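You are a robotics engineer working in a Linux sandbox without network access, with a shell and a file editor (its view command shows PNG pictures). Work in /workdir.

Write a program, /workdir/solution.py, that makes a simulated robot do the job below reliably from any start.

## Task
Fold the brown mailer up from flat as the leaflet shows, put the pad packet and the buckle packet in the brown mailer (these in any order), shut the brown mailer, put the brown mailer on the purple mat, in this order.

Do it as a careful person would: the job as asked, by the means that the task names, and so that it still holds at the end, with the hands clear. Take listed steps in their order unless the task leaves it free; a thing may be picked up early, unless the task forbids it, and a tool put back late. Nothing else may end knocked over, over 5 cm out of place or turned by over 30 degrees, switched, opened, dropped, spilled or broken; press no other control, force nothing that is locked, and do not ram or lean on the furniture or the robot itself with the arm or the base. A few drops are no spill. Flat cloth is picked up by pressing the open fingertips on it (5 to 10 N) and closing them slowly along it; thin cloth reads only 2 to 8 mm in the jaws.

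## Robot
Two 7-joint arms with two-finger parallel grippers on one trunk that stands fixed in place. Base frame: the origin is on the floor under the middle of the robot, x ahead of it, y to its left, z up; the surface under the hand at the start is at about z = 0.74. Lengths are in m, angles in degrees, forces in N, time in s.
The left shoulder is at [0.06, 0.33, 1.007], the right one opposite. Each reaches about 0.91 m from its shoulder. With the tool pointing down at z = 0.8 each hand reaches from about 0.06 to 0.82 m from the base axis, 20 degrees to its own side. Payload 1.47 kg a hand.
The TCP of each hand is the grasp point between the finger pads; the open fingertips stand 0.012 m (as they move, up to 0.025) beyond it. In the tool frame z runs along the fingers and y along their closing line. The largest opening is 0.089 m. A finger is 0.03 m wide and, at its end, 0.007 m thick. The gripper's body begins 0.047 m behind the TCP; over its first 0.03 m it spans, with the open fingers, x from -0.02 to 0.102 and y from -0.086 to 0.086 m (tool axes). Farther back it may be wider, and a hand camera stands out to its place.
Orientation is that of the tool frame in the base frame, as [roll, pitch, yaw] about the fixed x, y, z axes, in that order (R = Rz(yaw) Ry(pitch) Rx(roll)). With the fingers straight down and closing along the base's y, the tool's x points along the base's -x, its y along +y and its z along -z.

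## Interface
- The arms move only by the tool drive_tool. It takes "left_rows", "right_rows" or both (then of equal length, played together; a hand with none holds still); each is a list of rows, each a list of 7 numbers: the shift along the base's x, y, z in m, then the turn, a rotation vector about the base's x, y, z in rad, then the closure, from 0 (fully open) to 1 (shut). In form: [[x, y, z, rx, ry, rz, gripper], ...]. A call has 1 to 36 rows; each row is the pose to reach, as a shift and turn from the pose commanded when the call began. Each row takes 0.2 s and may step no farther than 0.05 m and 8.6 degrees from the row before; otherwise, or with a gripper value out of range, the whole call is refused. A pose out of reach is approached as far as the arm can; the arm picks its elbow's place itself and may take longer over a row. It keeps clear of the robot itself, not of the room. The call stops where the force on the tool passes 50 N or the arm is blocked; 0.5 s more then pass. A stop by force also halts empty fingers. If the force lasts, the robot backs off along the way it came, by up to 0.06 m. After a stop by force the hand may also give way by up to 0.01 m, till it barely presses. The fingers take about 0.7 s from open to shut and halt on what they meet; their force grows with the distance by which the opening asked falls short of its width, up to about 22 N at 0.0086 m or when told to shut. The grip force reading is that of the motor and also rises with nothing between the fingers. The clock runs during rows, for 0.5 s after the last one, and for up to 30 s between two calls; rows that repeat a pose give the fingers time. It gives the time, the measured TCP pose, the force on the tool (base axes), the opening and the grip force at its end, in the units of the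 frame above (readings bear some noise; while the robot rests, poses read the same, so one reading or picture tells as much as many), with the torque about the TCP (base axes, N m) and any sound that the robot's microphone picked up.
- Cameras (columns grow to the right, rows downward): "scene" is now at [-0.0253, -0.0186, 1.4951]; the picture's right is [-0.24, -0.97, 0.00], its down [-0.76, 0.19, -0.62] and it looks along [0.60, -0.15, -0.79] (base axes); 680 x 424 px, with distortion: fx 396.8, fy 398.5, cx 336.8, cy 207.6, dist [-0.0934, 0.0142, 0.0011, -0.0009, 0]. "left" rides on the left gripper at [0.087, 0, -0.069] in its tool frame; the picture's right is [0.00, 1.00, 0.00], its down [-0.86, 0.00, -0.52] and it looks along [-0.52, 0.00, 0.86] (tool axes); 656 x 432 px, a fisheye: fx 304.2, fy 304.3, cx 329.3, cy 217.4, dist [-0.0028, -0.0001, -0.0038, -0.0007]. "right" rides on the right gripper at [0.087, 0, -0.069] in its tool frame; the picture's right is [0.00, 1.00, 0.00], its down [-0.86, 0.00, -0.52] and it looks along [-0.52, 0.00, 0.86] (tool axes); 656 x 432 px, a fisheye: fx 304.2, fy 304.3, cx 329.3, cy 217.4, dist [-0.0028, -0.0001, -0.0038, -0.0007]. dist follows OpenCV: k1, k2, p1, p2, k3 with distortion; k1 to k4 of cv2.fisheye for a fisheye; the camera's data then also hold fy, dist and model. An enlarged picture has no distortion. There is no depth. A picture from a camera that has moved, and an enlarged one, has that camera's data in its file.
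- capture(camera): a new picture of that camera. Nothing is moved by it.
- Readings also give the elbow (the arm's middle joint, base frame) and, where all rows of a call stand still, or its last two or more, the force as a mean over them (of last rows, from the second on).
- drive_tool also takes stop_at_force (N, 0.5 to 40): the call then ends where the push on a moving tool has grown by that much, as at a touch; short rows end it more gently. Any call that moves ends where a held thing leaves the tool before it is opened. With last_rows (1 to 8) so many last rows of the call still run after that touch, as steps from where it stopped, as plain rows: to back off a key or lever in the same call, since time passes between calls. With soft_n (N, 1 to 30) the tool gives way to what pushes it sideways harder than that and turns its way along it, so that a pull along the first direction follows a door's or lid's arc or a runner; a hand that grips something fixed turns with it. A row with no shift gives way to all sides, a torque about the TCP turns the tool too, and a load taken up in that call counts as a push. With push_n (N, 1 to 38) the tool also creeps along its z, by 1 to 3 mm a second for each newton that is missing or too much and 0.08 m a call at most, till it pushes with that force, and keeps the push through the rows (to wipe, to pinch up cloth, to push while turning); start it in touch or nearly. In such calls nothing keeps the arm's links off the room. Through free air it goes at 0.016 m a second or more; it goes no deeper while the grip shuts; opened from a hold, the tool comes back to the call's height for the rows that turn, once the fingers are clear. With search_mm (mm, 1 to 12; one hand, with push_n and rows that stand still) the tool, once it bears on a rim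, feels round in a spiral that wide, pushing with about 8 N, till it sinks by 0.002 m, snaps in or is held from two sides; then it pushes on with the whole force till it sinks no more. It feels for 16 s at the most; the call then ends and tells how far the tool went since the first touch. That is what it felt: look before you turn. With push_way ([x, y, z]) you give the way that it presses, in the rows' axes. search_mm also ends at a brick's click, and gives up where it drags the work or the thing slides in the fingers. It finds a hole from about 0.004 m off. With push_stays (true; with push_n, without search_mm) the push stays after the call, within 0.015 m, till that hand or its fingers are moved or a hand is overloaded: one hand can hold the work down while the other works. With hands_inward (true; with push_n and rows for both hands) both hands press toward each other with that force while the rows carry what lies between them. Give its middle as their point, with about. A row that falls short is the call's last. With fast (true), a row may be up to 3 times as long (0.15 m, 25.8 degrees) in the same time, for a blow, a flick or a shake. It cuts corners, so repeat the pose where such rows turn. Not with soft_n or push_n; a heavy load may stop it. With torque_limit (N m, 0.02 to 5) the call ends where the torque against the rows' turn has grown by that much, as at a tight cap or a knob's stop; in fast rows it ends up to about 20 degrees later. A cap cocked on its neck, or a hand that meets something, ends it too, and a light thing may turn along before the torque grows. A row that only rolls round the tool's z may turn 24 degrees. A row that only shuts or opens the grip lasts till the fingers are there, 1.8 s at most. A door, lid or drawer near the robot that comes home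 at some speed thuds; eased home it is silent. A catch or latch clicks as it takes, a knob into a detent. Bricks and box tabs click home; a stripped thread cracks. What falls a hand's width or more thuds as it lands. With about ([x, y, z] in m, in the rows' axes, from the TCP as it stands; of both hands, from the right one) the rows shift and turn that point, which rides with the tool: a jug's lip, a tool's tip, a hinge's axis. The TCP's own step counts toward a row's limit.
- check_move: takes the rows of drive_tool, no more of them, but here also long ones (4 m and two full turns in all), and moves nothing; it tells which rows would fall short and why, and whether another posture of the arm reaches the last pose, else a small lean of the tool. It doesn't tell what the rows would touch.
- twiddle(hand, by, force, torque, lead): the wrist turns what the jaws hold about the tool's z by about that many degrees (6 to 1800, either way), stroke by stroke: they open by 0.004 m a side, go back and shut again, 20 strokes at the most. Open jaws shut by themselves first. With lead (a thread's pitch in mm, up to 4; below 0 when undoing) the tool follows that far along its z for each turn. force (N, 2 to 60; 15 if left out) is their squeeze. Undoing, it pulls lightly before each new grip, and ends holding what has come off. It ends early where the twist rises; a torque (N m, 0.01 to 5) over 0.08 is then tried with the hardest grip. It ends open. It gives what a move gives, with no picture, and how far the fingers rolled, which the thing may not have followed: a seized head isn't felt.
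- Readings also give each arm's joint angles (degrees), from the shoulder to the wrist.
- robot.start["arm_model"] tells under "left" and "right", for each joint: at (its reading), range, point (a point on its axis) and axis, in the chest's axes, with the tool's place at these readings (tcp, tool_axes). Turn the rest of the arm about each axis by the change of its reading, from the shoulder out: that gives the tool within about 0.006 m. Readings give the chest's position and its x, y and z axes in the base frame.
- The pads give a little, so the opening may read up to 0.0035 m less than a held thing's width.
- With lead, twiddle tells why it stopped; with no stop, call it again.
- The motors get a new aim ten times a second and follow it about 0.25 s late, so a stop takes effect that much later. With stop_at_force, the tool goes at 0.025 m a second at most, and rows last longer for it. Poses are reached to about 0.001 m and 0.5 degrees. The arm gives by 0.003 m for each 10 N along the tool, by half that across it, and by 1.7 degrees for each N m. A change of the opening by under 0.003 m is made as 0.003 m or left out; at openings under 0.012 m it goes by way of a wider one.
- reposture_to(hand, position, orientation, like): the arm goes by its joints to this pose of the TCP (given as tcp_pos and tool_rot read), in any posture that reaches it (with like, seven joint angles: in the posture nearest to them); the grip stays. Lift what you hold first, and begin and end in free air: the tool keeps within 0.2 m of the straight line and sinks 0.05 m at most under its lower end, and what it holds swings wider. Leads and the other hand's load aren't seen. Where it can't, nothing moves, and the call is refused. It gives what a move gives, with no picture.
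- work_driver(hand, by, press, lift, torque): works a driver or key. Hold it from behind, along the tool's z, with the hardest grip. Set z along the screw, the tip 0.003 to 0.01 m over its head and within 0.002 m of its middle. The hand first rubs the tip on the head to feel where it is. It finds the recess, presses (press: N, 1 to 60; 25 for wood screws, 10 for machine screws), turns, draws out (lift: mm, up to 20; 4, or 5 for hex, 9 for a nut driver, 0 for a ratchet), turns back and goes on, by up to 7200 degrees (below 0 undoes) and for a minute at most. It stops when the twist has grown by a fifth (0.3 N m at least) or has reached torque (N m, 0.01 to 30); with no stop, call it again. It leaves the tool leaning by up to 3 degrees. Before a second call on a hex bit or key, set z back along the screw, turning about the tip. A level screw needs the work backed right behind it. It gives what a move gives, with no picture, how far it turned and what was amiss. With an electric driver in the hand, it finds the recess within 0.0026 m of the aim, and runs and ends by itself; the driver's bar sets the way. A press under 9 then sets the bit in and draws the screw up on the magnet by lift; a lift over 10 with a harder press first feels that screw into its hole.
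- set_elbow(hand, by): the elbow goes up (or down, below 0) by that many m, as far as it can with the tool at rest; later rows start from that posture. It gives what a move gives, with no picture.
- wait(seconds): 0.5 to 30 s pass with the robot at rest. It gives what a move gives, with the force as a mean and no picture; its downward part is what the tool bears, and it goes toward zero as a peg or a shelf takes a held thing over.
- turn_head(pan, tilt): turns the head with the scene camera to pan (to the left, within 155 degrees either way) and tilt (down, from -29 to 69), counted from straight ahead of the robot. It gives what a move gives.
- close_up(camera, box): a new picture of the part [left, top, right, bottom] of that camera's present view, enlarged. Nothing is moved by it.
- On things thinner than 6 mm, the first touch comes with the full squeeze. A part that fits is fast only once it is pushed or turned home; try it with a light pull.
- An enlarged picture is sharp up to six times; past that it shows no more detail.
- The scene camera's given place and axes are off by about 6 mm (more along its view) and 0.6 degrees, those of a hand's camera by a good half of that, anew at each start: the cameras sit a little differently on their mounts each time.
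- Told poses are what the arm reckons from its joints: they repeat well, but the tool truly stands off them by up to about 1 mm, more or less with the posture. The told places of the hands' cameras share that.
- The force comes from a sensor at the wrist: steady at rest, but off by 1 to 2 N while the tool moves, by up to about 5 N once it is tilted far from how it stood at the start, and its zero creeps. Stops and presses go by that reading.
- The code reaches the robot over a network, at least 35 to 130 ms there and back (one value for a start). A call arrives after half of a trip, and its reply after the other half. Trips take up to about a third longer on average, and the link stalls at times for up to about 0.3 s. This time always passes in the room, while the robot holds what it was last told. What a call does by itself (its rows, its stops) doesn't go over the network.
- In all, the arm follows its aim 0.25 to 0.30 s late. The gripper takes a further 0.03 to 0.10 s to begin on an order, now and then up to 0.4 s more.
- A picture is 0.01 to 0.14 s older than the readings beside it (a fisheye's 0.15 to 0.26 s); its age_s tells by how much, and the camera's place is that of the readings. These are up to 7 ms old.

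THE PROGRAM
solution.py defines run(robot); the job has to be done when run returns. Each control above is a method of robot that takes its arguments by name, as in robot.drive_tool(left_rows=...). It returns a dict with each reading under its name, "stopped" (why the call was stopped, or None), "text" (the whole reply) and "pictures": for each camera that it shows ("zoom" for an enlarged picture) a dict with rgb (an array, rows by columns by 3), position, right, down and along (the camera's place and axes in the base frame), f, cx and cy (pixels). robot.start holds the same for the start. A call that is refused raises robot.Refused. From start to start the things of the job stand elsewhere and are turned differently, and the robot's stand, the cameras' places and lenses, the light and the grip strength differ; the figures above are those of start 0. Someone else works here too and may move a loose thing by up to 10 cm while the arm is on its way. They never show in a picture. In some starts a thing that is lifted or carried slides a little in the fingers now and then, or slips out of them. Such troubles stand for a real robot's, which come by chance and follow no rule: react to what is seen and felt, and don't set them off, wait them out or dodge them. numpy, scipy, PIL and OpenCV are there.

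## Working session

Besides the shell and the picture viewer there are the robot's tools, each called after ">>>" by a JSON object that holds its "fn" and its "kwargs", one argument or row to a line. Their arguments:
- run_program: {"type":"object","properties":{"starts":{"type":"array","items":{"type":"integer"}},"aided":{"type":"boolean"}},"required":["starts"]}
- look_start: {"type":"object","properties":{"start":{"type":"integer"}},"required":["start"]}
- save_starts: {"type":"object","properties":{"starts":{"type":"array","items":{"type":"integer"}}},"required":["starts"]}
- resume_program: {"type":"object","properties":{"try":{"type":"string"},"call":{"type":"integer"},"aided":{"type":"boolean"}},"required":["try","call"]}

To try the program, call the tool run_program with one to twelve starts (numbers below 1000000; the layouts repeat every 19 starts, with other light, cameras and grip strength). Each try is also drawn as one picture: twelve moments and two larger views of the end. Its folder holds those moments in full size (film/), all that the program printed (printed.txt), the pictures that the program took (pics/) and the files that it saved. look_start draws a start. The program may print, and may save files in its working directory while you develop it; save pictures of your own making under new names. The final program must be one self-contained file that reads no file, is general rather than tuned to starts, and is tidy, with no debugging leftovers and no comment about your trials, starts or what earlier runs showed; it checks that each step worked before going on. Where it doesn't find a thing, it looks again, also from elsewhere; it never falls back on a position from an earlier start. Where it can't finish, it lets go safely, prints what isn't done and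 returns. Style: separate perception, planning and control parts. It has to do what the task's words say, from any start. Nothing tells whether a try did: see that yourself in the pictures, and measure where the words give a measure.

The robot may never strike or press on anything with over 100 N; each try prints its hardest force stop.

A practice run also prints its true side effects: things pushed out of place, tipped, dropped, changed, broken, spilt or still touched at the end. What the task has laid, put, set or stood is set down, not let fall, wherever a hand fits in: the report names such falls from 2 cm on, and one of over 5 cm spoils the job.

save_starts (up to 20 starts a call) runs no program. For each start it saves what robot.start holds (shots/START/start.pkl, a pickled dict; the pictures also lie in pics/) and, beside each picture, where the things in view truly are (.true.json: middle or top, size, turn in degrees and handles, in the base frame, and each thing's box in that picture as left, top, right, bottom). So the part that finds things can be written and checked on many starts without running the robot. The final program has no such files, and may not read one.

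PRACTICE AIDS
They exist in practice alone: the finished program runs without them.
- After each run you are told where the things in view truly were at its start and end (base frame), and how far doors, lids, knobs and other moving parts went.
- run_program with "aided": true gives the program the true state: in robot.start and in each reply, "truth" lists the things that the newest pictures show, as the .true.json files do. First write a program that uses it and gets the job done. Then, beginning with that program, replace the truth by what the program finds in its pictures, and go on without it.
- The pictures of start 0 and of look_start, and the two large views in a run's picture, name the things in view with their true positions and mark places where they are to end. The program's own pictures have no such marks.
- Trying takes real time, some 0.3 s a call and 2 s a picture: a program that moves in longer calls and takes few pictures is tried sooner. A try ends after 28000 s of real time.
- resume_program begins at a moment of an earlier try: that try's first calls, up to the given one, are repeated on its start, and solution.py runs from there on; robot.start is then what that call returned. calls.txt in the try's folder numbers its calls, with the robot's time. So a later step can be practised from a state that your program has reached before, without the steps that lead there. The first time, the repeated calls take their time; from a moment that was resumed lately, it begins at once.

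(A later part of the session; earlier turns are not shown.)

```bash
cd /workdir && cat src/c_planning.py
```

```text
# ================================================================================================
# Planning
# ================================================================================================

FULL_GAP = 88.9
SHOULDER = {side: np.array([330.0 * side, 60, 267]) for side in HAND}
MIRROR = np.diag([-1.0, 1, 1])


class Pose(namedtuple("Pose", "tip axes gap")):
    """A hand: the point between its fingertips, its tool axes and the opening of its jaws."""

    def __new__(cls, tip, axes, gap=0):
        return super().__new__(cls, np.array(tip, float), axes, float(gap))

    def but(self, x=None, y=None, z=None, gap=None):
        tip = [old if new is None else new for old, new in zip(self.tip, (x, y, z))]
        return Pose(tip, self.axes, self.gap if gap is None else gap)

    def moved(self, x=0, y=0, z=0):
        return Pose(self.tip + (x, y, z), self.axes, self.gap)

    def backed(self, distance):
        """Drawn back along the fingers."""
        return self.moved(*-distance * self.axes[:, 2])

    def toward(self, other, share):
        rotation = Rotation.from_rotvec(share * turn_between(self.axes, other.axes)).as_matrix()
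        return Pose(self.tip + share * (other.tip - self.tip), rotation @ self.axes,
                    self.gap + share * (other.gap - self.gap))

    def angle_to(self, other):
        return np.degrees(np.linalg.norm(turn_between(self.axes, other.axes)))

    def on(self, side):
        """This pose of the right hand, as it is for the hand of the given side."""
        if side == RIGHT:
            return self
        return Pose(MIRROR @ self.tip, MIRROR @ self.axes * (1, -1, 1), self.gap)

    def out_of(self, place):
        return Pose(place.outward(self.tip), place.axes @ self.axes, self.gap)

    def into(self, place):
        return Pose(place.inward(self.tip), place.axes.T @ self.axes, self.gap)


def on_side(side, path):
    return [pose.on(side) for pose in path]


def aim(camera, toward=0, lean=0):
    """Tool axes with the fingers down, the camera at one azimuth and a lean toward another."""
    return turn(heading(toward + 90), lean) @ turn(Z, camera) @ np.diag([1.0, -1, -1])


def bearing(side, point):
    return azimuth(point - SHOULDER[side])


def reach_to(side, points):
    return np.linalg.norm((points - SHOULDER[side])[..., :2], axis=-1)


def elbow_out(side, pose):
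    """Joint angles like those of an upright hand at this bench pose, with the elbow outward."""
    roll = side * wrap(bearing(side, pose.tip) - azimuth(pose.axes[:, 0]))
    return -50, 25, 80, 125, -25, 55, min(roll + 20, 160)


TUCK_POSTURE = (-112, -18, 110, 121, 80, 83, 53)
WING_POSTURE = (-120, -35, 115, 125, 90, 95, -138)
LEANING_POSTURE = (-35, 25, 62, 143, -55, 30, -100)
ASIDE = Pose((250, -20, 170), aim(-120))
OUT_OF_VIEW = Pose((430, 350, 250), aim(-150))
CALIBRATION_POSES = (Pose((140, 0, 120), aim(-115)), Pose((140, 125, 120), aim(65)))


def finger_reach(axes, way, gap=0):
    """How far the fingertips stand out from the point between them, along a way."""
    x, y, z = axes.T @ way
    return 12 * abs(x) + (6 + gap / 2) * abs(y) + 3 * np.hypot(x, z) - 3 * z


def hand_room(pose, mailer):
    """How far the hand's camera, knuckles and wrist are from the card."""
    parts = np.array([(95, 0, -108), (0, 70, -75), (0, -70, -75), (-45, 0, -125)])
    parts = pose.tip + parts @ pose.axes.T
    return np.linalg.norm(CARD.edges(mailer)[0] - parts[:, None], axis=-1).min()


def pad_at(point, axes, gap, facing):
    """The pose in which the pad that faces the given way has its lower edge at a point."""
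    closing = axes[:, 1] * np.sign(axes[:, 1] @ facing)
    return Pose(np.asarray(point) + closing * gap / 2, axes, gap)


def pads_at(first, second, camera):
    """The pose in which the lower edges of the two pads are at two points."""
    apart = np.subtract(second, first)
    y = unit(apart)
    x = unit(heading(camera) - y * (heading(camera) @ y))
    y = y * -np.sign(np.cross(x, y)[2])
    return Pose(first + apart / 2, np.stack([x, y, np.cross(x, y)], 1), np.linalg.norm(apart))


class Flap(namedtuple("Flap", "hinge flat folding")):
    """A panel that runs from `hinge` along `flat` when unfolded and turns toward `folding`."""

    def along(self, angle):
        return self.flat * cosd(angle) + self.folding * sind(angle)

    def point(self, radius, angle, behind=HALF_CARD):
        return self.hinge + radius * self.along(angle) - behind * self.along(angle + 90)

    def pushed(self, axes, radius, angle):
        """Shut fingers against the panel's outer face."""
        behind = HALF_CARD + finger_reach(axes, self.along(angle + 90))
        return Pose(self.point(radius, angle, behind), axes)


class Peel:
    """Lifting a flap off the table by the friction of one pad on the flap's free edge.

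    Each of the `bites`, a small lift with a given force on the edge, leaves the edge a little
    higher on the pad. A lift to `crack` with the force `push` then breaks the fresh crease, while
    the pad moves in by `give` to follow a flap that bends.
    """

    GAP, LEAN = 60, 7

    def __init__(self, hinge, outward, length, camera, bites, crack, push, give):
        self.flap = Flap(np.array([*hinge, HALF_CARD]), outward, Z)
        self.length, self.camera = length, camera
        self.bites, self.crack, self.push, self.give = bites, crack, push, give

    def axes(self, angle):
        x = turn(np.cross(self.flap.flat, Z), angle) @ heading(self.camera)
        z = -self.flap.along(90 - self.LEAN)
        z = unit(z - x * (x @ z))
        return np.stack([x, np.cross(z, x), z], 1)

    def at(self, inset, angle):
        """The pad `inset` inside the flap's edge, with the flap at an angle."""
        point = self.flap.point(self.length - inset, angle)
        return pad_at(point, self.axes(angle), self.GAP, -self.flap.flat)

    def on_table(self, inset):
        return self.at(inset, 0).moved(z=-1.5)

    def under(self, angle, overlap, inset):
        """The flap's edge resting `overlap` up the pad."""
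        pose = self.at(0, angle)
        return pose.moved(*(overlap * pose.axes[:, 2] - inset * self.flap.flat))

    def hover(self, height=100):
        return self.at(-5, 0).moved(z=height)

    def meet(self, inset):
        return [self.hover(2)] + [self.on_table(v) for v in (-5, -5, 0, inset, inset)]

    def bite(self, inset, angle):
        shares = (0.15, 0.3, 0.45, 0.6, 0.8, 1, 1, 1, 1, 1, 1, 0.7, 0.5, 0.3)
        more = self.give * (angle - 12) / 17
        return ([self.on_table(inset)] * 2 + [self.at(inset + more * s, angle * s) for s in shares]
                + [self.at(inset / 2, angle * 0.15), self.at(-3, angle * 0.1)]
                + [self.on_table(v) for v in (-3, 0, inset, inset)])

    def lift(self, inset, quarter):
        return [self.at(inset + self.give * share / 4, self.crack * (quarter + share) / 4)
                for share in (0.25, 0.5, 0.75, 1)]

    def lower(self, inset):
        insets = *(inset * np.array([1, 1, 0.9, 0.8, 0.6, 0.3, 0])), -5
        angles = self.crack * np.array([1, 1, 0.8, 0.6, 0.45, 0.3, 0.25, 0.2])
        return [self.at(v, a) for v, a in zip(insets, angles)]

    def raise_to(self, end, touch):
        """Carry the cracked flap up. `touch` is the inset at which the pad meets its edge."""
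        return [self.under(3.5, 6, -6)] + [
            self.under(a, 6 + max(0, a - 32) / 5, (touch + self.push / 2) * cosd(a))
            for a in (4, *np.linspace(4, end, 22))]


# --- Moving the blank ---------------------------------------------------------------------------

NOTCH, NOTCH_ANGLE = np.array([132, 53, 0]), 24
SMALL_TURN = 15


def work_place(mat, free_depth, table_front):
    """Where the blank is folded: squarely before the robot, clear of mat and leaflet.

    On a far table its front wall overhangs well, so that no pad catches on the table's edge.
    """
    y = min(460, free_depth - 282)
    if table_front > 320:
        y = np.clip(y, table_front + 66, table_front + 88)
    return Place(min(0, mat.x - MAT_SIZE[0] / 2 - 235), y, 0)


def tray_place(free_depth):
    """With its lid up the tray needs less room, and can stand where the arms are not cramped."""
    return Place(0, min(460, free_depth - 205), 0)


def turning_point(goal, free_depth, table_front):
    """Where the blank has room to turn about its centre."""
    y = min(max(goal.y + BLANK_CENTRE[1], table_front + 170), free_depth - BLANK_RADIUS - 20)
    return np.array([goal.x - 10, y, 0])


def notch_pose(side, place, diagonal, play):
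    """Shut fingers that bear lightly on the table, in the notch between an ear and a side flap."""
    x_way = side * np.sign(cosd(place.yaw + diagonal * NOTCH_ANGLE))
    signs = np.array([x_way, x_way * diagonal, 0])
    corner = place.outward(signs * NOTCH)
    lean = np.interp(reach_to(side, corner), (630, 760), (0, 28))
    axes = aim(-90 - 35 * side, bearing(side, corner) + 180, lean)
    tip = corner + (finger_reach(axes, -Z) - 0.9) * Z
    for way in (place.axes * signs).T[:2]:
        tip += way * (finger_reach(axes, -way) + play)
    return Pose(tip, axes)


def drag_stroke(start, pivot, goal):
    """Paths for two fingers that cage the blank by opposite notches and slide it to the goal.

    A large turn is made about the pivot, and only as far as the arms get without crossing.
    """
    wanted = wrap(goal.yaw - start.yaw)

    def rate(diagonal):
        first = wrap(start.yaw + diagonal * NOTCH_ANGLE, 180)
        last = np.clip(first + wanted, -72, 72)
        return abs(first) > 72, abs(first + wanted - last), max(abs(first), abs(last))

    diagonal = min((1, -1), key=rate)
    left_over = rate(diagonal)[1]
    centre = start.outward(BLANK_CENTRE)
    yaw = start.yaw + wanted - np.sign(wanted) * left_over
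    stops = [(*centre, start.yaw)]
    if abs(wanted) > SMALL_TURN:
        stops += [(*pivot, start.yaw), (*pivot, yaw)]
    if not left_over:
        stops += [(*goal.outward(BLANK_CENTRE), yaw)]
    places = [start]
    for a, b in zip(stops, stops[1:]):
        count = 2 + int(np.abs(np.subtract(b, a) / (19, 19, 1, 4)).max())
        places += [Place(*(stop[:3] - turn(Z, stop[3]) @ BLANK_CENTRE)[:2], stop[3])
                   for stop in np.linspace(a, b, count)]
    paths = {}
    for side in HAND:
        come, leave = ([notch_pose(side, place, diagonal, 22).moved(z=z) for z in (30, 0)]
                       for place in (start, places[-1]))
        paths[side] = come + [notch_pose(side, p, diagonal, 2) for p in places] + leave[::-1]
    return paths


def drag_route(start, pivot, goal):
    """The points that the blank's centre passes."""
    stops = [start.outward(BLANK_CENTRE), goal.outward(BLANK_CENTRE)]
    if abs(wrap(goal.yaw - start.yaw)) > SMALL_TURN:
        stops.insert(1, pivot)
    return np.concatenate([np.linspace(a, b, 12) for a, b in zip(stops, stops[1:])])


def clearance(points, route):
    """How far points are from all that the blank may sweep along a route."""
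    return np.linalg.norm(points[..., None, :2] - route[:, :2], axis=-1).min(-1) - BLANK_RADIUS


# --- Folding the tray ---------------------------------------------------------------------------

FRONT_HOLD = Pose((12, 24, 3), aim(-23, 157, 52), 30)
BACK_HOLD = Pose((-10, -8, 3), aim(-80, 180, 35))
FLAP_HOLD = Pose((-170, 0, 3), aim(0, 180, 40), 70)
TRAY_PUSH = Pose((0, 33, 10), aim(-90, -90, 18), 70)
FLOOR_HOLD = Pose((-45, -3, 3), aim(-70, 200, 28))
FRONT_PEEL = Peel((29, -51.5), -Y, 57, camera=0, bites=[(12, 11)], crack=40, push=10, give=0)
BACK_PEEL = Peel((95, 51.5), Y, 145.1, camera=-19.5, bites=[(20, 6.5), (24, 5.5), (27, 5.5)],
                 crack=40, push=4.2, give=3)
SIDE_PEEL = {side: Peel((88.2 * side, -27), side * X, 119.3, camera=-90, bites=[(14, 5)],
                        crack=44, push=4, give=4) for side in HAND}
ROLL_SHAPES = {"flat": (0, 0, 0), "cracked": (10, 7, 1), "sagging": (45, 8, 3),
               "bent": (47, 52, 8), "sprung": (51, 44, 63), "rolled": (90, 85, 95)}


def roll_folds(side, shape):
    return {f"{HAND[side]} {name}": angle
            for name, angle in zip(("wall", "crest", "liner"), ROLL_SHAPES[shape])}


def wall(way, x):
    """The front (-1) or back (+1) wall, at one point of its crease."""
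    return Flap(np.array([x, 51.5 * way, HALF_CARD]), way * Y, Z)


def front_crease():
    """Paths that overbend the front wall, so that it springs back upright, and that leave it."""
    peel = FRONT_PEEL
    bend = ([peel.at(-5, 2)] + [peel.under(a, 6 + a / 30, 6 * cosd(a)) for a in range(8, 90, 8)]
            + [peel.at(10, a) for a in range(100, 165, 8)])
    leave = [peel.at(10, a) for a in (145, 125, 105, 85, 75)] + [peel.at(10, 75).moved(60, 0, 70)]
    return [[pose.moved(x=35) for pose in path] for path in (bend, leave)]


def back_release():
    peel = BACK_PEEL
    return ([peel.under(a, 18, 0) for a in range(85, 30, -10)]
            + [peel.under(35, 18, -20), peel.under(35, -50, -20)])


def back_crease(start, end=178):
    """Paths that lift the back wall by the lid's wing, overbend it and leave it."""
    def by_wing(angle, radius=132, x=98):
        return wall(1, x).pushed(aim(0, 0, 15), radius, angle)

    def by_wall(angle, radius=48, x=10):
        return wall(1, x).pushed(aim(0, 90, 12), radius, angle)

    crossing = [by_wall(126, 110, 50), by_wall(128, 50)]
    bend = ([by_wing(start, 190), by_wing(start - 6, 160)]
            + [by_wing(a) for a in np.linspace(start + 9, 125, 9)] + crossing
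            + [by_wall(a) for a in np.linspace(136, end, 12)])
    leave = crossing[::-1] + [by_wing(a) for a in range(120, 79, -10)] + [by_wing(76, 160, 190)]
    return bend, leave


def ear_crease(side, way):
    """Paths to the front (-1) or back (+1) ear of a side, to overbend it and to leave it."""
    ear = Flap(np.array([84.9, 51.5 * way, 20]), X, -way * Y)
    towards, leans = ((5, -38), (46, 40)) if way > 0 else ((-35, -15), (35, 35))

    def pushing(angle):
        axes = aim(-104 - 4 * way, *(np.interp(angle, (0, 90), v) for v in (towards, leans)))
        return ear.pushed(axes, np.interp(angle, (0, 80, 120, 170), (38, 30, 28, 36)), angle)

    behind = pushing(-55).but(x=104, y=113 * way)
    if way > 0:
        come = [behind.but(175, -20, 110), behind.but(x=175, z=60), behind.but(x=150), behind]
    else:
        come = [behind.but(z=85), behind]
    bend = [pushing(a) for a in np.linspace(-35, 164, 12)]
    leave = [pushing(a) for a in (140, 110, 85, 70)] + [pushing(65).moved(60, -8 - 7 * way, 65)]
    return [on_side(side, path) for path in (come, bend, leave)]


def roll_over(side):
    """Paths that bend the raised side flap over the ears and that leave it."""
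    def pushing(x, z, gap=32):
        return pad_at((x, -20, z), aim(-90), gap, -X).on(side)

    bend = [pushing(60, 97, 40), pushing(52, 88), pushing(48, 76), pushing(47, 66), pushing(47, 59)]
    return bend, [pushing(47, 64), pushing(50, 80), pushing(55, 100), pushing(70, 135)]


def roll_gather(side):
    """Raise a bent side flap, with one finger over its liner and the other behind its wall."""
    pads = ((120, 135, 165, 120), (150, 112, 192, 80), (144, 82, 186, 48), (131, 79, 173, 45),
            (118, 78, 160, 44), (108, 76, 150, 42), (98, 74, 140, 40), (88, 73, 130, 40),
            (77, 73, 120, 41), (66, 71, 110, 43), (56, 67, 100, 45), (48, 60, 93, 46),
            (46, 54, 92, 46))
    return on_side(side, [pads_at((a, -20, b), (c, -20, d), -90) for a, b, c, d in pads])


def roll_home(side):
    """Sweep the liner down against the outer wall, ending with both pinched."""
    path = [pad_at((46, -20, 48), aim(-90, 0, 2), 46, X)]
    for angle, radius, outer in ((115, 42, 90), (125, 44, 90), (135, 46, 91), (145, 46, 92),
                                 (153, 45, 92), (160, 43, 92), (166, 41, 92), (171, 39, 92),
                                 (176, 37, 91)):
        x, z = 81.5 - radius * sind(angle), 60 + radius * cosd(angle)
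        path.append(pad_at((x, -20, z), aim(-90), outer - x, X))
    return on_side(side, path + [WALL_PINCH.but(gap=gap) for gap in (8, 0, 0, 0)])


def wall_nudges():
    """The left hand's path to push the back wall upright by its wing, and then the front wall."""
    def back(angle):
        return wall(1, 112).pushed(aim(-90, 10, 40), 120, angle)

    def front(angle):
        return wall(-1, 60).pushed(aim(-90, -60, 20), 45, angle)

    path = [back(60).but(x=165, y=0), back(66).but(x=165)]
    path += [back(a) for a in (66, 76, 84, 92, 97, 97, 97, 88, 80)]
    path += [back(80).but(x=165), back(80).but(x=165, y=0), front(55).but(z=90)]
    path += [front(a) for a in (55, 70, 80, 90, 97, 97, 97, 84, 70)]
    return on_side(LEFT, path + [front(70).but(z=90), front(70).but(x=170, z=120)])


WALL_PINCH = Pose((84.9, -20, 24), aim(-90))
WALL_GRIP = Pose((84.9, -18, 26), aim(-90, -90, 22))
CREST_PRESS = Pose((81, -20, 60), aim(-90))

# --- Handling the packets -----------------------------------------------------------------------

GRASP_LEAN, CARRYING_HEIGHT = 13, 24
SWING_X = -290  # so far from the tray the hand's camera can swing round
PACKET_BERTH = {"pad": (-26, 4, 7), "buckle": (39, 4, -13)}  # x, y, tilt from the side wall


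class Grasp(namedtuple("Grasp", "camera lean width")):
    """A way to hold a packet: the camera's azimuth, the lean toward it, the width in the jaws."""

    def pose(self, x, y):
        axes = aim(self.camera, self.camera, self.lean)
        return Pose((x, y, finger_reach(axes, -Z) + 2.5), axes)

    def strain(self, x, y):
        """Below 1 where the left arm's length and wrist allow this grasp at a spot."""
        tip, axes, _ = self.pose(x, y)
        back = SHOULDER[LEFT] - tip + 300 * Z
        wrist = tip - 272 * axes[:, 2] + 76 * unit(back - axes[:, 2] * (back @ axes[:, 2]))
        return max(np.linalg.norm(wrist - SHOULDER[LEFT]) / 615,
                   abs(wrap(self.camera - bearing(LEFT, tip))) / 145)


def choose_grasp(name, place, mailer):
    """The grasp with which a packet can go into the tray, or else one that reaches it."""
    length, width, _ = PACKET_SIZE[name]
    options = [Grasp(place.yaw + swing, lean, size)
               for size, swings in ((width, (0, 180)), (length, (90, 270)))
               for lean in (GRASP_LEAN, -10, -25, -38)
               for swing in sorted(swings, key=lambda s: abs(wrap(place.yaw + s - 40)))]
    return min(options, key=lambda grasp: max(
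        grasp.strain(place.x, place.y), 45 / hand_room(grasp.pose(place.x, place.y), mailer), 1))


def parking_spot(packet, others, route, table_corners):
    """The nearest spot in easy reach of the left hand that is clear of blank and packets."""
    low, high = table_corners + [[55], [-55]]
    x, y = np.mgrid[low[0]:high[0]:10, low[1]:high[1]:10]
    spots = np.stack([x.ravel(), y.ravel(), np.zeros(x.size)], 1)
    lack = np.maximum(55 - clearance(spots, route), 0)
    lack += np.maximum(abs(reach_to(LEFT, spots) - 500) - 110, 0)
    for other in others:
        lack += np.maximum(120 - np.linalg.norm(spots - other, axis=1), 0)
    return spots[np.argmin(50 * lack + np.linalg.norm(spots - packet, axis=1))]


def into_tray(name, start, grasp):
    """Path, in the mailer's frame, that takes a held packet from `start` to over its berth."""
    (x, y, tilt), lean = PACKET_BERTH[name], grasp.lean
    gate = np.array([SWING_X, -10, start.tip[2]])
    path = [start.but(x=min(start.tip[0], SWING_X))]
    cameras = np.linspace(wrap(azimuth(start.axes[:, 0]) - 90) + 90, -45, 6)
    path += [Pose(tip, aim(camera, camera, lean))
             for tip, camera in zip(np.linspace(path[0].tip, gate, 6), cameras)]
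    path.append(Pose(gate + 100 * X, aim(-66, -66, lean)))
    axes = turn(Y, tilt) @ aim(-90, -90, lean)
    berth = Pose((x, y, 2 * HALF_CARD + finger_reach(axes, -Z, grasp.width + 8) + 1.5), axes)
    return path + [berth.but(x=-140, z=88), berth.but(z=88)], berth


# --- Shutting and carrying ----------------------------------------------------------------------

LID = Flap(np.array([-40, 51.5, 58.3]), Z, -Y)
LID_LENGTH = 99.8
CREST_HOLD = pad_at((86.5, 0, 60), aim(-90, 0, 35), 20, X)
SIDE_LOOK = Pose((160, 30, 40), aim(-90))


def tuck_crease():
    """Paths that pinch the tuck flap from the right, overbend it and leave it."""
    def holding(angle, gap=2):
        fold = turn(X, angle)
        return Pose((0, 51.5, 158.1) + fold @ (55, 0, 27),
                    fold @ aim(0, 0, np.interp(angle, (0, 110), (60, 84))), gap)

    come = [holding(0, 70).moved(90, 0, 50)] * 2 + [holding(0, gap) for gap in (70, 12, 2, 2, 2)]
    leave = [holding(a) for a in (115, 100, 85, 75)] + [holding(75, 24)] * 2
    return come, [holding(a) for a in range(8, 129, 8)], leave + [leave[-1].moved(x=120)]


def wing_crease(side):
    """Paths to a wing of the upright lid, to overbend it and to leave it."""
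    wing = Flap(np.array([77, 51.5, 112]), X, -Y)

    def pushing(angle):
        toward = np.interp(angle, (0, 140), (15, -42))
        radius = np.interp(angle, (45, 105), (42, 38))
        return wing.pushed(aim(toward + 175, toward, 68), radius, angle)

    behind = pushing(-15)
    come = [behind.but(185, 20, 130), behind.but(x=165), behind]
    leave = [pushing(a) for a in (140, 115, 90, 70)] + [pushing(70).moved(75, -15, 20)]
    return [on_side(side, p) for p in (come, [pushing(a) for a in range(0, 166, 15)], leave)]


def lid_shutting():
    """Paths on which one finger pulls the lid down while the other steers the tuck flap in."""
    def steering(lid, tuck, on_lid, on_tuck):
        flap = Flap(LID.point(LID_LENGTH, lid, 0), Z, -Y)
        return pads_at(LID.point(on_lid, lid), flap.point(on_tuck, lid + tuck), 0)

    def pressing(lid, on_lid, y, z):
        return pads_at(LID.point(on_lid, lid), (LID.hinge[0], y, z), 0)

    steer = [steering(*row) for row in (
        (-6, 66, 96, 44), (0, 72, 94, 44), (7, 72, 92, 44), (14, 72, 88, 44), (20, 72, 84, 44),
        (28, 74, 76, 42), (35, 78, 68, 40), (40, 88, 62, 38), (44, 98, 58, 36), (48, 108, 56, 35),
        (51, 116, 55, 34), (51, 118, 55, 34), (51, 118, 55, 34))]
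    enter = [steering(*row) for row in (
        (54, 119, 55, 33), (57, 119, 55, 32), (60, 117, 55, 31), (64, 112, 55, 28),
        (67, 106, 55, 25))] + [pressing(70, 56, -49, 73), pressing(75, 57, -54, 73)]
    press = [pressing(*row) for row in (
        (81, 58, -56, 70), (86, 59, -56, 67), (90, 60, -56, 64), (93, 60, -56, 63),
        (95, 60, -56, 62.5))]
    come = [steer[0].but(-170, 0, 200), steer[0].but(x=-130, z=220), steer[0].but(z=220)]
    leave = [press[-1].moved(z=10), press[-1].but(z=175), press[-1].but(x=-170, z=175)]
    return come, steer, enter, press, leave


def clamp(squeeze, lean, lift=0):
    """Both hands against the shut mailer's ends. The left one leans back to reach farther."""
    poses = {}
    for side, axes, gap in ((LEFT, aim(-60, -150, lean), 0), (RIGHT, aim(180, 0, 20), 56)):
        end = Flap(np.array([88.2 * side, 0, HALF_CARD]), Z, -side * X)
        poses[side] = end.pushed(axes, 34, 0).moved(-side * squeeze, 0, lift).but(gap=gap)
    return poses


def carrying_lean(place):
    return np.interp(reach_to(LEFT, place.origin), (530, 930), (20, 55))


def spot_on_mat(mat):
    """The mat's middle, or a little short of it where the left arm would be at full stretch."""
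    away = (mat.origin - SHOULDER[LEFT])[:2]
    short = np.clip(np.linalg.norm(away) - 940, 0, 18)
    return Place(*(mat.origin[:2] - short * unit(away * (0.6, 1))), mat.yaw)
```

```bash
cd /workdir && cat src/d_control.py
```

```text
# ================================================================================================
# Control
# ================================================================================================

class Hitch(Exception):
    """A step went wrong in a way that a new try may mend."""


class GiveUp(Exception):
    """The job cannot be finished."""


def fingertip_length(gap):
    """From the TCP to the fingertips, which reach farther as the jaws shut."""
    return np.sqrt(55.0 ** 2 - (gap / 2 - 9) ** 2) - 29.9


def tcp_of(pose):
    """A bench pose as the robot takes it: the TCP's position and axes in the base frame."""
    return to_base(pose.tip - fingertip_length(pose.gap) * pose.axes[:, 2]), BENCH_AXES @ pose.axes


class Arms:
    """Moves both hands through poses given in `frame`."""

    def __init__(self, robot):
        self.robot, self.reading, self.frame = robot, robot.start, BENCH
        self.aims = {side: self._measured(side, self.gap(side)) for side in HAND}
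        self.zero = {side: np.zeros(3) for side in HAND}

    def _measured(self, side, gap):
        angles = self.reading[f"{HAND[side]}_tool_rot"]
        axes = BENCH_AXES.T @ Rotation.from_euler("xyz", angles, degrees=True).as_matrix()
        tcp = to_bench(self.reading[f"{HAND[side]}_tcp_pos"])
        return Pose(tcp + fingertip_length(gap) * axes[:, 2], axes, gap)

    def gap(self, side):
        return 1000 * self.reading[f"{HAND[side]}_finger_gap"]

    def on_wall(self, side):
        """Whether the jaws hold three layers of card."""
        return 7.5 < self.gap(side) < 12

    def aimed(self, side):
        return self.aims[side].into(self.frame)

    def relaxed(self, side):
        """The pose at which the hand would stand as it does but press on nothing."""
        return self._measured(side, self.aims[side].gap).into(self.frame)

    def force(self, side):
        push = np.array(self.reading[f"{HAND[side]}_ft_force"]) - self.zero[side]
        return push @ BENCH_AXES @ self.frame.axes

    def tare(self, side):
        self.zero[side] = np.array(self.reading[f"{HAND[side]}_ft_force"])

    def heard(self, sound):
        return re.search(f"heard.*{sound}", self.reading["text"]) is not None

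    def wait(self, seconds):
        self.reading = self.robot.wait(seconds=seconds)

    def follow(self, side, path, **manner):
        return self.move({side: path}, **manner)

    def move(self, paths, step=35, swing=8, holding=False, **options):
        """Play paths, by side, together. Tells whether a touch (stop_at_force) ended them."""
        rows = self._rows(paths, step, swing)
        while rows:
            count = 1
            while count < min(len(rows), 36) and all(
                    self.aims[side].angle_to(pose) < 170 for side, pose in rows[count].items()):
                count += 1
            self.reading = self.robot.drive_tool(**options, **{
                f"{HAND[side]}_rows": [self._row(side, row[side]) for row in rows[:count]]
                for side in paths})
            why = self.reading["stopped"]
            if not why and "out of reach" not in self.reading["text"]:
                self.aims.update(rows[count - 1])
                rows = rows[count:]
                continue
            at_row = re.search(r"row (\d+)", why or "")
            done = min(int(at_row.group(1)), count) if at_row else count
            self._resume_from(rows[:done])
            if not why:
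                if max(np.linalg.norm(self.aims[s].tip - rows[done - 1][s].tip) for s in paths) > 12:
                    raise Hitch("a pose is out of reach")
                rows = rows[done:]
            elif "left the tool" in why:
                if holding:
                    raise Hitch("the load slipped from the fingers")
                rows = rows[done - 1:]
            elif "stop_at_force" in options:
                return True
            else:
                raise Hitch(why)
        return False

    def _rows(self, paths, step, swing):
        """The paths as bench poses, with as many in between as the steps' limits call for."""
        rows, last = [], {side: self.aims[side] for side in paths}
        for index in range(max(map(len, paths.values()))):
            goal = {side: path[min(index, len(path) - 1)].out_of(self.frame)
                    for side, path in paths.items()}
            count = int(np.ceil(max(
                max(np.linalg.norm(pose.tip - last[side].tip) / step, 1,
                    pose.angle_to(last[side]) / swing, abs(pose.gap - last[side].gap) / 25)
                for side, pose in goal.items()) - 1e-6))
            rows += [{side: last[side].toward(goal[side], (k + 1) / count) for side in paths}
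                     for k in range(count)]
            last = goal
        return rows

    def _row(self, side, pose):
        (start, start_axes), (end, end_axes) = tcp_of(self.aims[side]), tcp_of(pose)
        closure = np.clip(1 - pose.gap / FULL_GAP, 0, 1)
        return np.r_[end - start, turn_between(start_axes, end_axes), closure].tolist()

    def _resume_from(self, rows):
        """After a call that fell short, take over the pose that the robot now holds."""
        for side, pose in rows[-1].items():
            measured = self._measured(side, pose.gap)
            if "row's line" in self.reading["text"]:
                line = [self.aims[side]] + [row[side] for row in rows]
                measured = min((a.toward(b, s) for a, b in zip(line, line[1:])
                                for s in np.linspace(0, 1, 21)),
                               key=lambda p: np.linalg.norm(p.tip - measured.tip))
            self.aims[side] = measured

    def repose(self, side, pose, posture=None, frame=None):
        """Go through free air by the joints, into a known posture. The jaws stay as they are."""
        pose = pose.out_of(frame or self.frame).but(gap=self.aims[side].gap)
        position, axes = tcp_of(pose)
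        try:
            self.reading = self.robot.reposture_to(
                hand=HAND[side], position=position.tolist(),
                orientation=Rotation.from_matrix(axes).as_euler("xyz", degrees=True).tolist(),
                like=[float(angle) for angle in posture or elbow_out(side, pose)])
        except self.robot.Refused as refusal:
            raise Hitch(str(refusal)) from refusal
        self.aims[side] = self._measured(side, pose.gap) if self.reading["stopped"] else pose
        if self.reading["stopped"]:
            raise Hitch(self.reading["stopped"])

    def stand_aside(self, *sides):
        """Wait beside the mailer, or out of the head's view while working in the bench frame."""
        if self.frame is BENCH:
            self.clear_view(*sides)
        else:
            self._wait_at(sides, ASIDE, self.frame._replace(yaw=0))

    def clear_view(self, *sides):
        self._wait_at(sides, OUT_OF_VIEW, BENCH)

    def _wait_at(self, sides, pose, frame):
        for side in sides:
            if np.linalg.norm(self.aims[side].tip - frame.outward(pose.on(side).tip)) > 10:
                self.repose(side, pose.on(side), frame=frame)

    def retreat(self, side):
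        """Open a hand where it is, draw it back and stand it aside."""
        if self.aimed(side).tip[2] < 150:
            eased = self.relaxed(side).but(gap=np.clip(self.gap(side) + 12, 25, FULL_GAP))
            with suppress(Hitch):
                self.follow(side, [eased] * 3 + [eased.backed(90)])
        self.stand_aside(side)

    def press(self, side, pose, force):
        """Come down on a point from above and bear on it, without pushing it sideways."""
        touching = pose.moved(z=finger_reach(pose.axes, -Z, pose.gap))
        self.tare(side)
        self.follow(side, [touching.moved(z=z) for z in (25, 6, 1, -3)])
        for _ in range(3):
            felt = self.force(side)
            deeper = np.clip((force - felt[2]) / 2.2, -3, 5)
            if abs(deeper) < 1 and np.linalg.norm(felt[:2]) < 2:
                break
            yielding = felt[:2] / 2 * (1 + deeper / max(felt[2] / 2.2, 2))
            self.follow(side, [self.aimed(side).moved(*yielding, -deeper)] * 2)

    def lift(self, side, height):
        eased = self.aimed(side).but(*self.relaxed(side).tip)
        self.follow(side, [eased, eased.moved(z=4), eased.but(z=max(height, eased.tip[2] + 4))])

    def crack(self, side, peel):
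        """Break a flat flap's crease. Gives the inset at which the pad meets its edge."""
        self.follow(side, [peel.hover(50), peel.hover(8)])
        self.tare(side)
        inset = peel.bites[0][1] - 1.6
        self.follow(side, peel.meet(inset), step=8)
        for angle, push in peel.bites:
            inset += np.clip((push - self.force(side) @ peel.flap.flat) / 1.6, -2, 4)
            self.follow(side, peel.bite(inset, angle))
        touch = inset - self.force(side) @ peel.flap.flat / 1.8
        inset = min(inset, touch + peel.push / 1.6)
        for quarter in range(4):
            self.follow(side, peel.lift(inset, quarter))
            push = self.force(side) @ peel.flap.along(peel.crack * (quarter + 1) / 4)
            if push < 1:
                self.lift(side, 100)
                raise Hitch("the pad lost the flap's edge")
            inset += peel.give / 4 + np.clip((peel.push - push) / 2, -1.5, 2.5)
        self.follow(side, peel.lower(inset), step=10)
        return touch

    def crease(self, side, bend, leave, seconds):
        """Overbend a panel and hold it there, so that the card takes a set."""
        self.follow(side, bend)
        self.wait(seconds)
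        self.follow(side, leave)
```

```bash
cd /workdir && cat src/e_job.py; cat sum.sh log.sh mv.sh
```

```text
# ================================================================================================
# The job
# ================================================================================================

class Job:
    """The steps of the job, each checked by eye or by feel and tried again where it failed."""

    def __init__(self, robot):
        self.arms, self.eyes = Arms(robot), Eyes(robot)
        self.route = []
        self.steps = [
            ("lay the blank out", self.lay_out),
            ("fold the front wall up", self.fold_front),
            ("fold the back wall up", self.fold_back),
            ("push the tray out", self.push_out),
            ("fold the right ears in", lambda: self.fold_ears(RIGHT)),
            ("roll the right wall over", lambda: self.roll_side(RIGHT)),
            ("fold the left ears in", lambda: self.fold_ears(LEFT)),
            ("roll the left wall over", lambda: self.roll_side(LEFT)),
            ("square the walls", self.square_walls),
            ("lock the left wall", lambda: self.lock_side(LEFT)),
            ("lock the right wall", lambda: self.lock_side(RIGHT)),
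            ("put the buckle packet in", lambda: self.pack("buckle")),
            ("put the pad packet in", lambda: self.pack("pad")),
            ("fold the tuck flap", self.fold_tuck),
            ("fold the right wing", lambda: self.fold_wing(RIGHT)),
            ("fold the left wing", lambda: self.fold_wing(LEFT)),
            ("shut the lid", self.shut),
            ("put the mailer on the mat", self.dispatch),
        ]
        self.holds = {}
        self.shapes = dict.fromkeys(HAND, "flat")
        self.tray_place = None

    def run(self):
        while self.steps:
            self.attempt(self.steps[0][1])
            self.steps.pop(0)

    def attempt(self, step, tries=4):
        for tries_left in reversed(range(tries)):
            try:
                return step()
            except Hitch as hitch:
                if not tries_left:
                    raise GiveUp(hitch) from hitch
                self.withdraw()

    def withdraw(self, fully=False):
        """Take the hands out of the way. A wall that would spring open stays pinched."""
        arms = self.arms
        for side in HAND:
            if side not in self.holds:
                arms.retreat(side)
        self.let_go(*[side for side, hold in reversed(self.holds.items())
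                      if fully or hold is not WALL_PINCH or not arms.on_wall(side)])

    # --- Looking --------------------------------------------------------------------------------

    def find(self, what, finder):
        found = self.eyes.search(finder)
        if found is None:
            raise Hitch(f"the {what} is not in sight")
        return found

    def locate(self):
        """Look at the mailer and take its frame for the moves to come."""
        self.eyes.inspect()
        if not self.eyes.track():
            self.withdraw()
            self.arms.frame = self.find("mailer", self.eyes.find_mailer)
            raise Hitch("the mailer is not where it was")
        self.arms.frame = self.eyes.mailer.place

    def shift_to(self, place):
        """Take the frame in which the mailer will stand once the hands have moved it."""
        self.arms.frame, self.eyes.mailer = place, Mailer(place, self.eyes.mailer.folds)

    def fold(self, name):
        return self.eyes.mailer.folds.get(name, 0)

    # --- Holding --------------------------------------------------------------------------------

    def hold_down(self, spot, force):
        """Press the card on the table with the left hand."""
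        arms = self.arms
        if self.holds.get(LEFT) is spot:
            return
        arms.repose(LEFT, spot.moved(-70, -10, 130))
        self.locate()
        arms.follow(LEFT, [spot.moved(z=80)])
        arms.press(LEFT, spot, force)
        self.holds[LEFT] = spot

    def hold_wall(self, side):
        """Pinch a finished side wall."""
        arms = self.arms
        if self.holds.get(side) is WALL_GRIP:
            return
        self.let_go(*HAND)
        above = WALL_GRIP.but(gap=30).backed(75)
        arms.repose(side, above.moved(80, 0, 20).on(side), LEANING_POSTURE)
        self.locate()
        closing = [WALL_GRIP.but(gap=gap) for gap in (30, 14, 0, 0, 0)]
        arms.follow(side, on_side(side, [above, *closing]))
        self.holds[side] = WALL_GRIP
        if not arms.on_wall(side):
            raise Hitch("the wall is not between the fingers")
        self.settle(side, 4)

    def settle(self, side, depth):
        """Bear down on a pinched wall, after drawing the tray to its place if it has strayed."""
        arms, grip = self.arms, self.holds[side].on(side)
        if -side not in self.holds and not arms.frame.near(self.tray_place, 10, 3.5):
            self.shift_to(self.tray_place)
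            arms.follow(side, [grip], step=6, swing=2)
        arms.follow(side, [grip.moved(z=-depth)])

    def let_go(self, *sides):
        """Take holding hands off the mailer and out of the way."""
        arms = self.arms
        for side in filter(self.holds.get, sides):
            spot = self.holds.pop(side)
            if spot is WALL_GRIP or spot is WALL_PINCH:
                eased = arms.aimed(side).but(*arms.relaxed(side).tip)
                opened = eased.but(gap=30 if spot is WALL_GRIP else 84)
                arms.follow(side, [eased, opened, opened, opened.backed(85)])
            else:
                arms.lift(side, 85)
            arms.follow(side, [arms.aimed(side).but(x=170 * side, z=120).moved(y=-15)])
            arms.stand_aside(side)
            if spot is WALL_PINCH:
                self.read_side(side)

    # --- Laying the blank out -------------------------------------------------------------------

    def lay_out(self):
        arms, eyes = self.arms, self.eyes
        arms.clear_view(*HAND)
        eyes.face_bench()
        mat = self.find("mat", Plan.mat)
        start = self.find("blank", eyes.find_mailer)
        depth, front = eyes.plan.free_depth(-200, 160), eyes.plan.corners[0, 1]
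        goal = work_place(mat, depth, front)
        pivot = turning_point(goal, depth, front)
        self.tray_place = tray_place(depth)
        self.route = drag_route(start, pivot, goal)
        for name, centre in eyes.plan.packets().items():
            if clearance(centre, self.route) < 35:
                self.attempt(lambda: self.park(name, self.pick(name)))
        self.drag(pivot, goal)
        self.calibrate()

    def drag(self, pivot, goal):
        arms, eyes = self.arms, self.eyes
        arms.frame = BENCH
        for _ in range(6):
            if eyes.mailer.place.near(goal, 22, 4):
                return
            paths = drag_stroke(eyes.mailer.place, pivot, goal)
            if arms.aimed(RIGHT).tip[2] > 120:
                for side, path in paths.items():
                    arms.repose(side, path[0].moved(z=70))
            else:
                arms.move({side: path[:1] * 2 for side, path in paths.items()})
                arms.move(paths, step=3)
            self.find("blank", eyes.find_mailer)
        raise Hitch("the blank does not slide")

    def calibrate(self):
        arms, eyes = self.arms, self.eyes
        arms.frame, views = eyes.mailer.place, []
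        for side in HAND:
            arms.repose(side, CALIBRATION_POSES[0].on(side))
        first, last = CALIBRATION_POSES
        for path in ([first], [Pose((first.tip + last.tip) / 2, aim(155)), last]):
            arms.move({side: on_side(side, path + path[-1:] * 2) for side in HAND},
                      swing=16, fast=True)
            views += [eyes.view(camera) for camera in HAND.values()]
        arms.stand_aside(*HAND)
        if not eyes.calibrate(views):
            raise Hitch("the cameras do not agree on the blank")
        eyes.assume(dict.fromkeys(list(PANELS)[1:], 0))
        arms.frame = eyes.mailer.place

    # --- Folding the tray -----------------------------------------------------------------------

    def fold_front(self):
        arms, eyes = self.arms, self.eyes
        self.hold_down(FRONT_HOLD, 30)
        self.locate()
        arms.repose(RIGHT, FRONT_PEEL.hover().moved(x=90))
        if self.fold("front") < 12:
            arms.crack(RIGHT, FRONT_PEEL)
        else:
            arms.follow(RIGHT, [FRONT_PEEL.hover().moved(x=35)])
        arms.crease(RIGHT, *front_crease(), seconds=4)
        arms.stand_aside(RIGHT)
        self.let_go(*HAND)
        eyes.inspect()
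        angle = eyes.read({a: {"front": a, **{f"{word} front ear": -30 * (a > 60)
                                              for word in HAND.values()}}
                           for a in range(0, 111, 3)})
        if angle < 70:
            raise Hitch("the front wall does not stand")

    def fold_back(self):
        arms, eyes = self.arms, self.eyes
        if self.fold("back") < 25:
            self.hold_down(BACK_HOLD, 20)
            self.locate()
            arms.repose(RIGHT, BACK_PEEL.hover().moved(x=60, y=-40))
            arms.follow(RIGHT, BACK_PEEL.raise_to(95, arms.crack(RIGHT, BACK_PEEL)))
            if arms.force(RIGHT)[1] < 1:
                raise Hitch("the back wall did not come up")
            arms.follow(RIGHT, back_release())
            eyes.assume({"back": 39})
            arms.lift(LEFT, 90)
            arms.follow(LEFT, [FLAP_HOLD.moved(z=90)])
            arms.press(LEFT, FLAP_HOLD, 25)
            self.holds[LEFT] = FLAP_HOLD
        else:
            self.hold_down(FLAP_HOLD, 25)
            arms.repose(RIGHT, Pose((220, 60, 190), aim(0)))
        arms.crease(RIGHT, *back_crease(min(self.fold("back") - 3, 70)), seconds=4)
        arms.stand_aside(RIGHT)
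        self.let_go(*HAND)
        eyes.inspect()
        angle = eyes.read({a: {"back": a, **{f"{word} back ear": -30 * (a > 60)
                                             for word in HAND.values()}}
                           for a in range(0, 111, 2)})
        eyes.read_fold("front", 60, 100, 2)
        if angle < 84:
            raise Hitch("the back wall does not stand")

    def push_out(self):
        arms = self.arms
        self.locate()
        if self.tray_place.y > arms.frame.y + 12:
            come = [TRAY_PUSH.moved(*shift) for shift in ((100, -30, 110), (0, -25, 80), (0, -12, 0))]
            arms.follow(RIGHT, come + [TRAY_PUSH])
            self.shift_to(self.tray_place._replace(x=arms.frame.x))
            arms.follow(RIGHT, [TRAY_PUSH], step=8)
            arms.follow(RIGHT, come[::-1])
            arms.stand_aside(RIGHT)
            self.locate()

    def hold_for(self, side):
        """Steady the tray while the hand of a side builds that side."""
        if -side in self.holds:
            return
        if self.shapes[-side] == "rolled":
            self.hold_wall(-side)
        elif side == RIGHT:
            self.hold_down(FLOOR_HOLD, 18)
        else:
            self.roll_side(RIGHT)

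    def fold_ears(self, side):
        arms, eyes = self.arms, self.eyes
        ears = {1: f"{HAND[side]} back ear", -1: f"{HAND[side]} front ear"}
        self.hold_for(side)
        self.locate()
        for way, name in ears.items():
            if self.fold(name) < 75:
                come, bend, leave = ear_crease(side, way)
                arms.crease(side, come + bend, leave, seconds=3.5)
        arms.stand_aside(side)
        eyes.assume(dict.fromkeys(ears.values(), 92))
        eyes.inspect()
        eyes.read_fold("back", 64, 100, 2)
        eyes.read_fold("front", 64, 100, 2)
        if min([eyes.read_fold(name, -40, 120, 4) for name in ears.values()]) < 75:
            raise Hitch("an ear does not stay folded")

    def read_side(self, side):
        self.eyes.inspect()
        self.shapes[side] = self.eyes.read({name: roll_folds(side, name) for name in ROLL_SHAPES})
        return self.shapes[side]

    def roll_side(self, side):
        """Roll a side wall over its ears and keep it pinched."""
        arms, peel = self.arms, SIDE_PEEL[side]
        if side in self.holds:
            return
        shape = self.read_side(side)
        self.hold_for(side)
        self.locate()
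        if shape in ("flat", "cracked", "sagging"):
            arms.follow(side, [peel.hover()])
            touch = arms.crack(side, peel) if shape == "flat" else 2
            bend, leave = roll_over(side)
            arms.crease(side, peel.raise_to(100, touch) + bend, leave, seconds=2)
        if shape == "rolled":
            arms.follow(side, [WALL_PINCH.but(z=z, gap=30).on(side) for z in (110, 24)])
            arms.follow(side, [WALL_PINCH.on(side)] * 4)
        else:
            arms.follow(side, roll_gather(side))
            arms.follow(side, roll_home(side))
        self.holds[side] = WALL_PINCH
        if not arms.on_wall(side):
            raise Hitch("the side wall did not close")
        self.eyes.assume(roll_folds(side, "rolled"))
        if self.holds[-side] is FLOOR_HOLD:
            self.let_go(-side)
        self.settle(side, 6)

    def square_walls(self):
        """Push the front and back walls upright, so that their ears sink under the crests."""
        arms, eyes = self.arms, self.eyes
        self.hold_for(LEFT)
        self.let_go(LEFT)
        self.locate()
        arms.follow(LEFT, wall_nudges())
        arms.stand_aside(LEFT)
        eyes.inspect()
        if min(eyes.read_fold(name, 70, 100, 2) for name in ("back", "front")) < 84:
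            raise Hitch("the walls lean outward")

    def lock_side(self, side):
        """Draw the liner's tab into the floor by sliding the pinch down, then press it home."""
        arms = self.arms
        self.roll_side(side)
        for _ in range(9):
            arms.follow(side, [arms.aimed(side).moved(*arms.force(side)[:2] / 2, -2.5)] * 4)
            if arms.heard("click"):
                break
        else:
            arms.wait(6)
        self.let_go(side)
        if self.shapes[side] == "rolled":
            self.locate()
            arms.follow(side, [CREST_PRESS.moved(z=50).on(side)])
            arms.press(side, CREST_PRESS.on(side), 20)
            self.holds[side] = CREST_PRESS
            arms.wait(2)
            self.let_go(side)
            self.eyes.assume({"front": 90, "back": 90})
        if self.read_side(side) != "rolled":
            raise Hitch("the side wall did not lock")

    # --- Handling the packets -------------------------------------------------------------------

    def find_packet(self, name):
        self.arms.clear_view(LEFT)
        return self.find(f"{name} packet", lambda plan: plan.packets().get(name))

    def pick(self, name):
        """Take a packet in the left hand and lift it off the table. Gives the grasp."""
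        arms, eyes = self.arms, self.eyes
        arms.frame = BENCH
        near = self.find_packet(name)
        rough, _ = fit_packet(eyes.zoom(near[None], margin=90), name, near)
        grasp = choose_grasp(name, rough, eyes.mailer)
        gap = min(grasp.width + 26, FULL_GAP)
        arms.repose(LEFT, grasp.pose(rough.x, rough.y).moved(z=90))
        arms.follow(LEFT, [grasp.pose(rough.x, rough.y).moved(z=35).but(gap=gap)] * 2)
        place, clarity = fit_packet(eyes.view("left"), name, rough)
        if clarity < CLEAR_EDGES or abs(wrap(place.yaw - rough.yaw, 180)) > 20:
            raise Hitch(f"the {name} packet is not where it was")
        grasp = grasp._replace(camera=grasp.camera + wrap(place.yaw - grasp.camera, 90))
        spot = grasp.pose(place.x, place.y).but(gap=gap)
        arms.follow(LEFT, [spot.moved(z=22)])
        if arms.follow(LEFT, [spot], step=5, stop_at_force=8):
            raise Hitch("a finger came down on something")
        held = spot.but(gap=grasp.width - 10)
        arms.follow(LEFT, [held.moved(z=z) for z in (0, 0, 0, 0, 8, CARRYING_HEIGHT)], holding=True)
        if abs(arms.gap(LEFT) - grasp.width) > 5:
            raise Hitch(f"the {name} packet is not in the fingers")
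        return grasp

    def set_down(self, pose):
        """Lower the held packet to a pose and let go. Tells whether it got far enough down."""
        arms, start = self.arms, self.arms.aimed(LEFT)
        arms.follow(LEFT, [pose.but(gap=start.gap)], step=5, holding=True, stop_at_force=5)
        if arms.aimed(LEFT).tip[2] > pose.tip[2] + 28:
            arms.follow(LEFT, [start], holding=True)
            return False
        opened = arms.aimed(LEFT).but(gap=arms.gap(LEFT) + 8)
        arms.follow(LEFT, [opened] * 4 + [opened.backed(20), opened.backed(20).moved(z=65)])
        return True

    def park(self, name, grasp):
        """Put a held packet down out of the blank's way."""
        arms, plan = self.arms, self.eyes.plan
        others = [centre for other, centre in plan.packets().items() if other != name]
        x, y, _ = parking_spot(arms.aimed(LEFT).tip, others, self.route, plan.corners)
        arms.follow(LEFT, [arms.aimed(LEFT).but(x, y)], step=25, holding=True)
        self.set_down(grasp.pose(x, y))

    def is_packed(self, name):
        self.arms.clear_view(LEFT)
        self.locate()
        return self.eyes.evidence.holds(self.eyes.mailer, name)

    def pack(self, name):
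        arms = self.arms
        self.let_go(*HAND)
        if self.is_packed(name):
            return
        grasp = self.pick(name)
        if grasp.lean != GRASP_LEAN or grasp.width != PACKET_SIZE[name][1]:
            self.park(name, grasp)
            grasp = self.pick(name)
        self.locate()
        start = arms.aimed(LEFT)
        path, berth = into_tray(name, start, grasp)
        path = [start] + [pose.but(gap=start.gap) for pose in path]
        arms.follow(LEFT, path, step=25, holding=True)
        if self.set_down(berth):
            arms.follow(LEFT, [arms.aimed(LEFT).but(-170, -10, 120)])
        else:
            arms.follow(LEFT, path[::-1], step=25, holding=True)
            self.set_down(start.moved(z=-CARRYING_HEIGHT))
        if not self.is_packed(name):
            raise Hitch(f"the {name} packet is not in the mailer")

    # --- Shutting and carrying ------------------------------------------------------------------

    def fold_tuck(self):
        arms = self.arms
        self.hold_wall(LEFT)
        self.locate()
        come, bend, leave = tuck_crease()
        arms.repose(RIGHT, come[0].moved(x=30), TUCK_POSTURE)
        arms.follow(RIGHT, come)
        arms.crease(RIGHT, bend, leave, seconds=4)
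        arms.stand_aside(RIGHT)
        self.eyes.inspect()
        if self.eyes.read_fold("tuck", 0, 100, 4) < 55:
            raise Hitch("the tuck flap does not stay folded")

    def fold_wing(self, side):
        arms = self.arms
        self.hold_wall(-side)
        self.locate()
        come, bend, leave = wing_crease(side)
        arms.repose(side, come[0], WING_POSTURE)
        arms.crease(side, come + bend, leave, seconds=4)
        arms.stand_aside(side)
        self.eyes.inspect()
        if self.eyes.read_fold(f"{HAND[side]} wing", 0, 120, 4) < 78:
            raise Hitch("the wing does not stay folded")

    def shut(self):
        arms, eyes = self.arms, self.eyes
        if not eyes.mailer.place.near(self.tray_place, 14, 8):
            self.let_go(*HAND)
            self.hold_wall(RIGHT)
        self.let_go(*HAND)
        come, steer, enter, press, leave = lid_shutting()
        arms.repose(RIGHT, CREST_HOLD.moved(80, -10, 60))
        self.locate()
        arms.follow(RIGHT, [CREST_HOLD.moved(*shift) for shift in (
            (30, -10, 50), (5, 0, 12), (0, 0, 3), (0, 0, 0), (0, 0, -3), (0, -1, -6))])
        self.holds[RIGHT] = CREST_HOLD
        arms.repose(LEFT, come[0])
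        arms.follow(LEFT, come)
        arms.tare(LEFT)
        arms.follow(LEFT, steer, step=10)
        arms.follow(LEFT, enter, step=2.5)
        jammed = arms.force(LEFT)[2] > 13
        if not jammed:
            arms.follow(LEFT, press)
            arms.wait(3)
        arms.follow(LEFT, leave[jammed:])
        arms.stand_aside(LEFT)
        self.let_go(*HAND)
        eyes.assume({"lid": 35, "tuck": 72} if jammed else {"lid": 90, "tuck": 88})
        self.locate()
        arms.follow(RIGHT, [SIDE_LOOK] * 3)
        lid, tuck = eyes.read_lid("right")
        arms.stand_aside(RIGHT)
        if jammed or min(lid, tuck) < 84:
            raise Hitch("the lid is not shut")

    def dispatch(self):
        arms, eyes = self.arms, self.eyes
        arms.clear_view(RIGHT)
        goal = spot_on_mat(self.find("mat", Plan.mat))
        start_lean, end_lean = carrying_lean(eyes.mailer.place), carrying_lean(goal)
        for side, pose in clamp(-40, start_lean, 60).items():
            arms.repose(side, pose, LEANING_POSTURE if side == LEFT else None)
        self.locate()
        start = arms.frame

        def both(pairs):
            arms.move({side: [pair[side] for pair in pairs] for side in HAND}, step=20)

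        both([clamp(-12, start_lean)])
        arms.tare(RIGHT)
        both([clamp(squeeze, start_lean) for squeeze in (-2, 4.5, 4.5)])
        if arms.force(RIGHT)[0] < 3:
            raise Hitch("the hands do not bear on the mailer")
        both([clamp(4.5, start_lean, lift) for lift in (3, 8, 14)])
        arms.frame = BENCH
        both([{side: pose.out_of(Place(*(1 - s) * np.array(start) + s * np.array(goal)))
               for side, pose in clamp(4.5, start_lean + s * (end_lean - start_lean), 14).items()}
              for s in np.linspace(0, 1, 13)[1:]])
        self.shift_to(goal)
        both([clamp(squeeze, end_lean, lift) for squeeze, lift in (
            (4.5, 8), (4.5, 4), (4.5, 1), (4.5, 1), (0, 1), (-4, 1), (-14, 1), (-25, 100))])
        arms.clear_view(*HAND)
        self.locate()
        if not arms.frame.near(self.find("mat", Plan.mat), 30, 10):
            raise Hitch("the mailer is not on the mat")


def run(robot):
    job = Job(robot)
    try:
        job.run()
    except (GiveUp, Hitch, robot.Refused) as trouble:
        print(f"Stopped: {trouble}. Not done: {', '.join(what for what, _ in job.steps)}.")
        try:
            job.withdraw(fully=True)
        except (Hitch, robot.Refused) as trouble:
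            print(f"The hands could not be taken clear: {trouble}.")
#!/bin/bash
for d in /workdir/runs/$1_*; do echo "== $(basename $d)"; ./log.sh $d | awk '/^#/{s=$0;next} /HITCH|FAIL|GIVEUP|File|out of reach|thud|stopped/{if(s!=""){print s;s=""}; print} END{print s}' | cut -c1-${2:-210}; done
#!/bin/bash
cd /workdir; d=${1:-$(ls -d runs/* | tail -1)}; cat $(find $d -name log.txt)
#!/bin/bash
# mv.sh run from to [noJ]
awk -v a=$2 -v b=$3 '{n=substr($1,2)+0} n>=a&&n<=b' /workdir/runs/$1/moves.txt | if [ -n "$4" ]; then cat; else sed 's/ J[-0-9,]*//g'; fi | cut -c1-260
```

```bash
cd /workdir && ./mk "truth=False,tries=3" && python3 -m pyflakes solution.py 2>/dev/null | head
```

```text
(no output)
```

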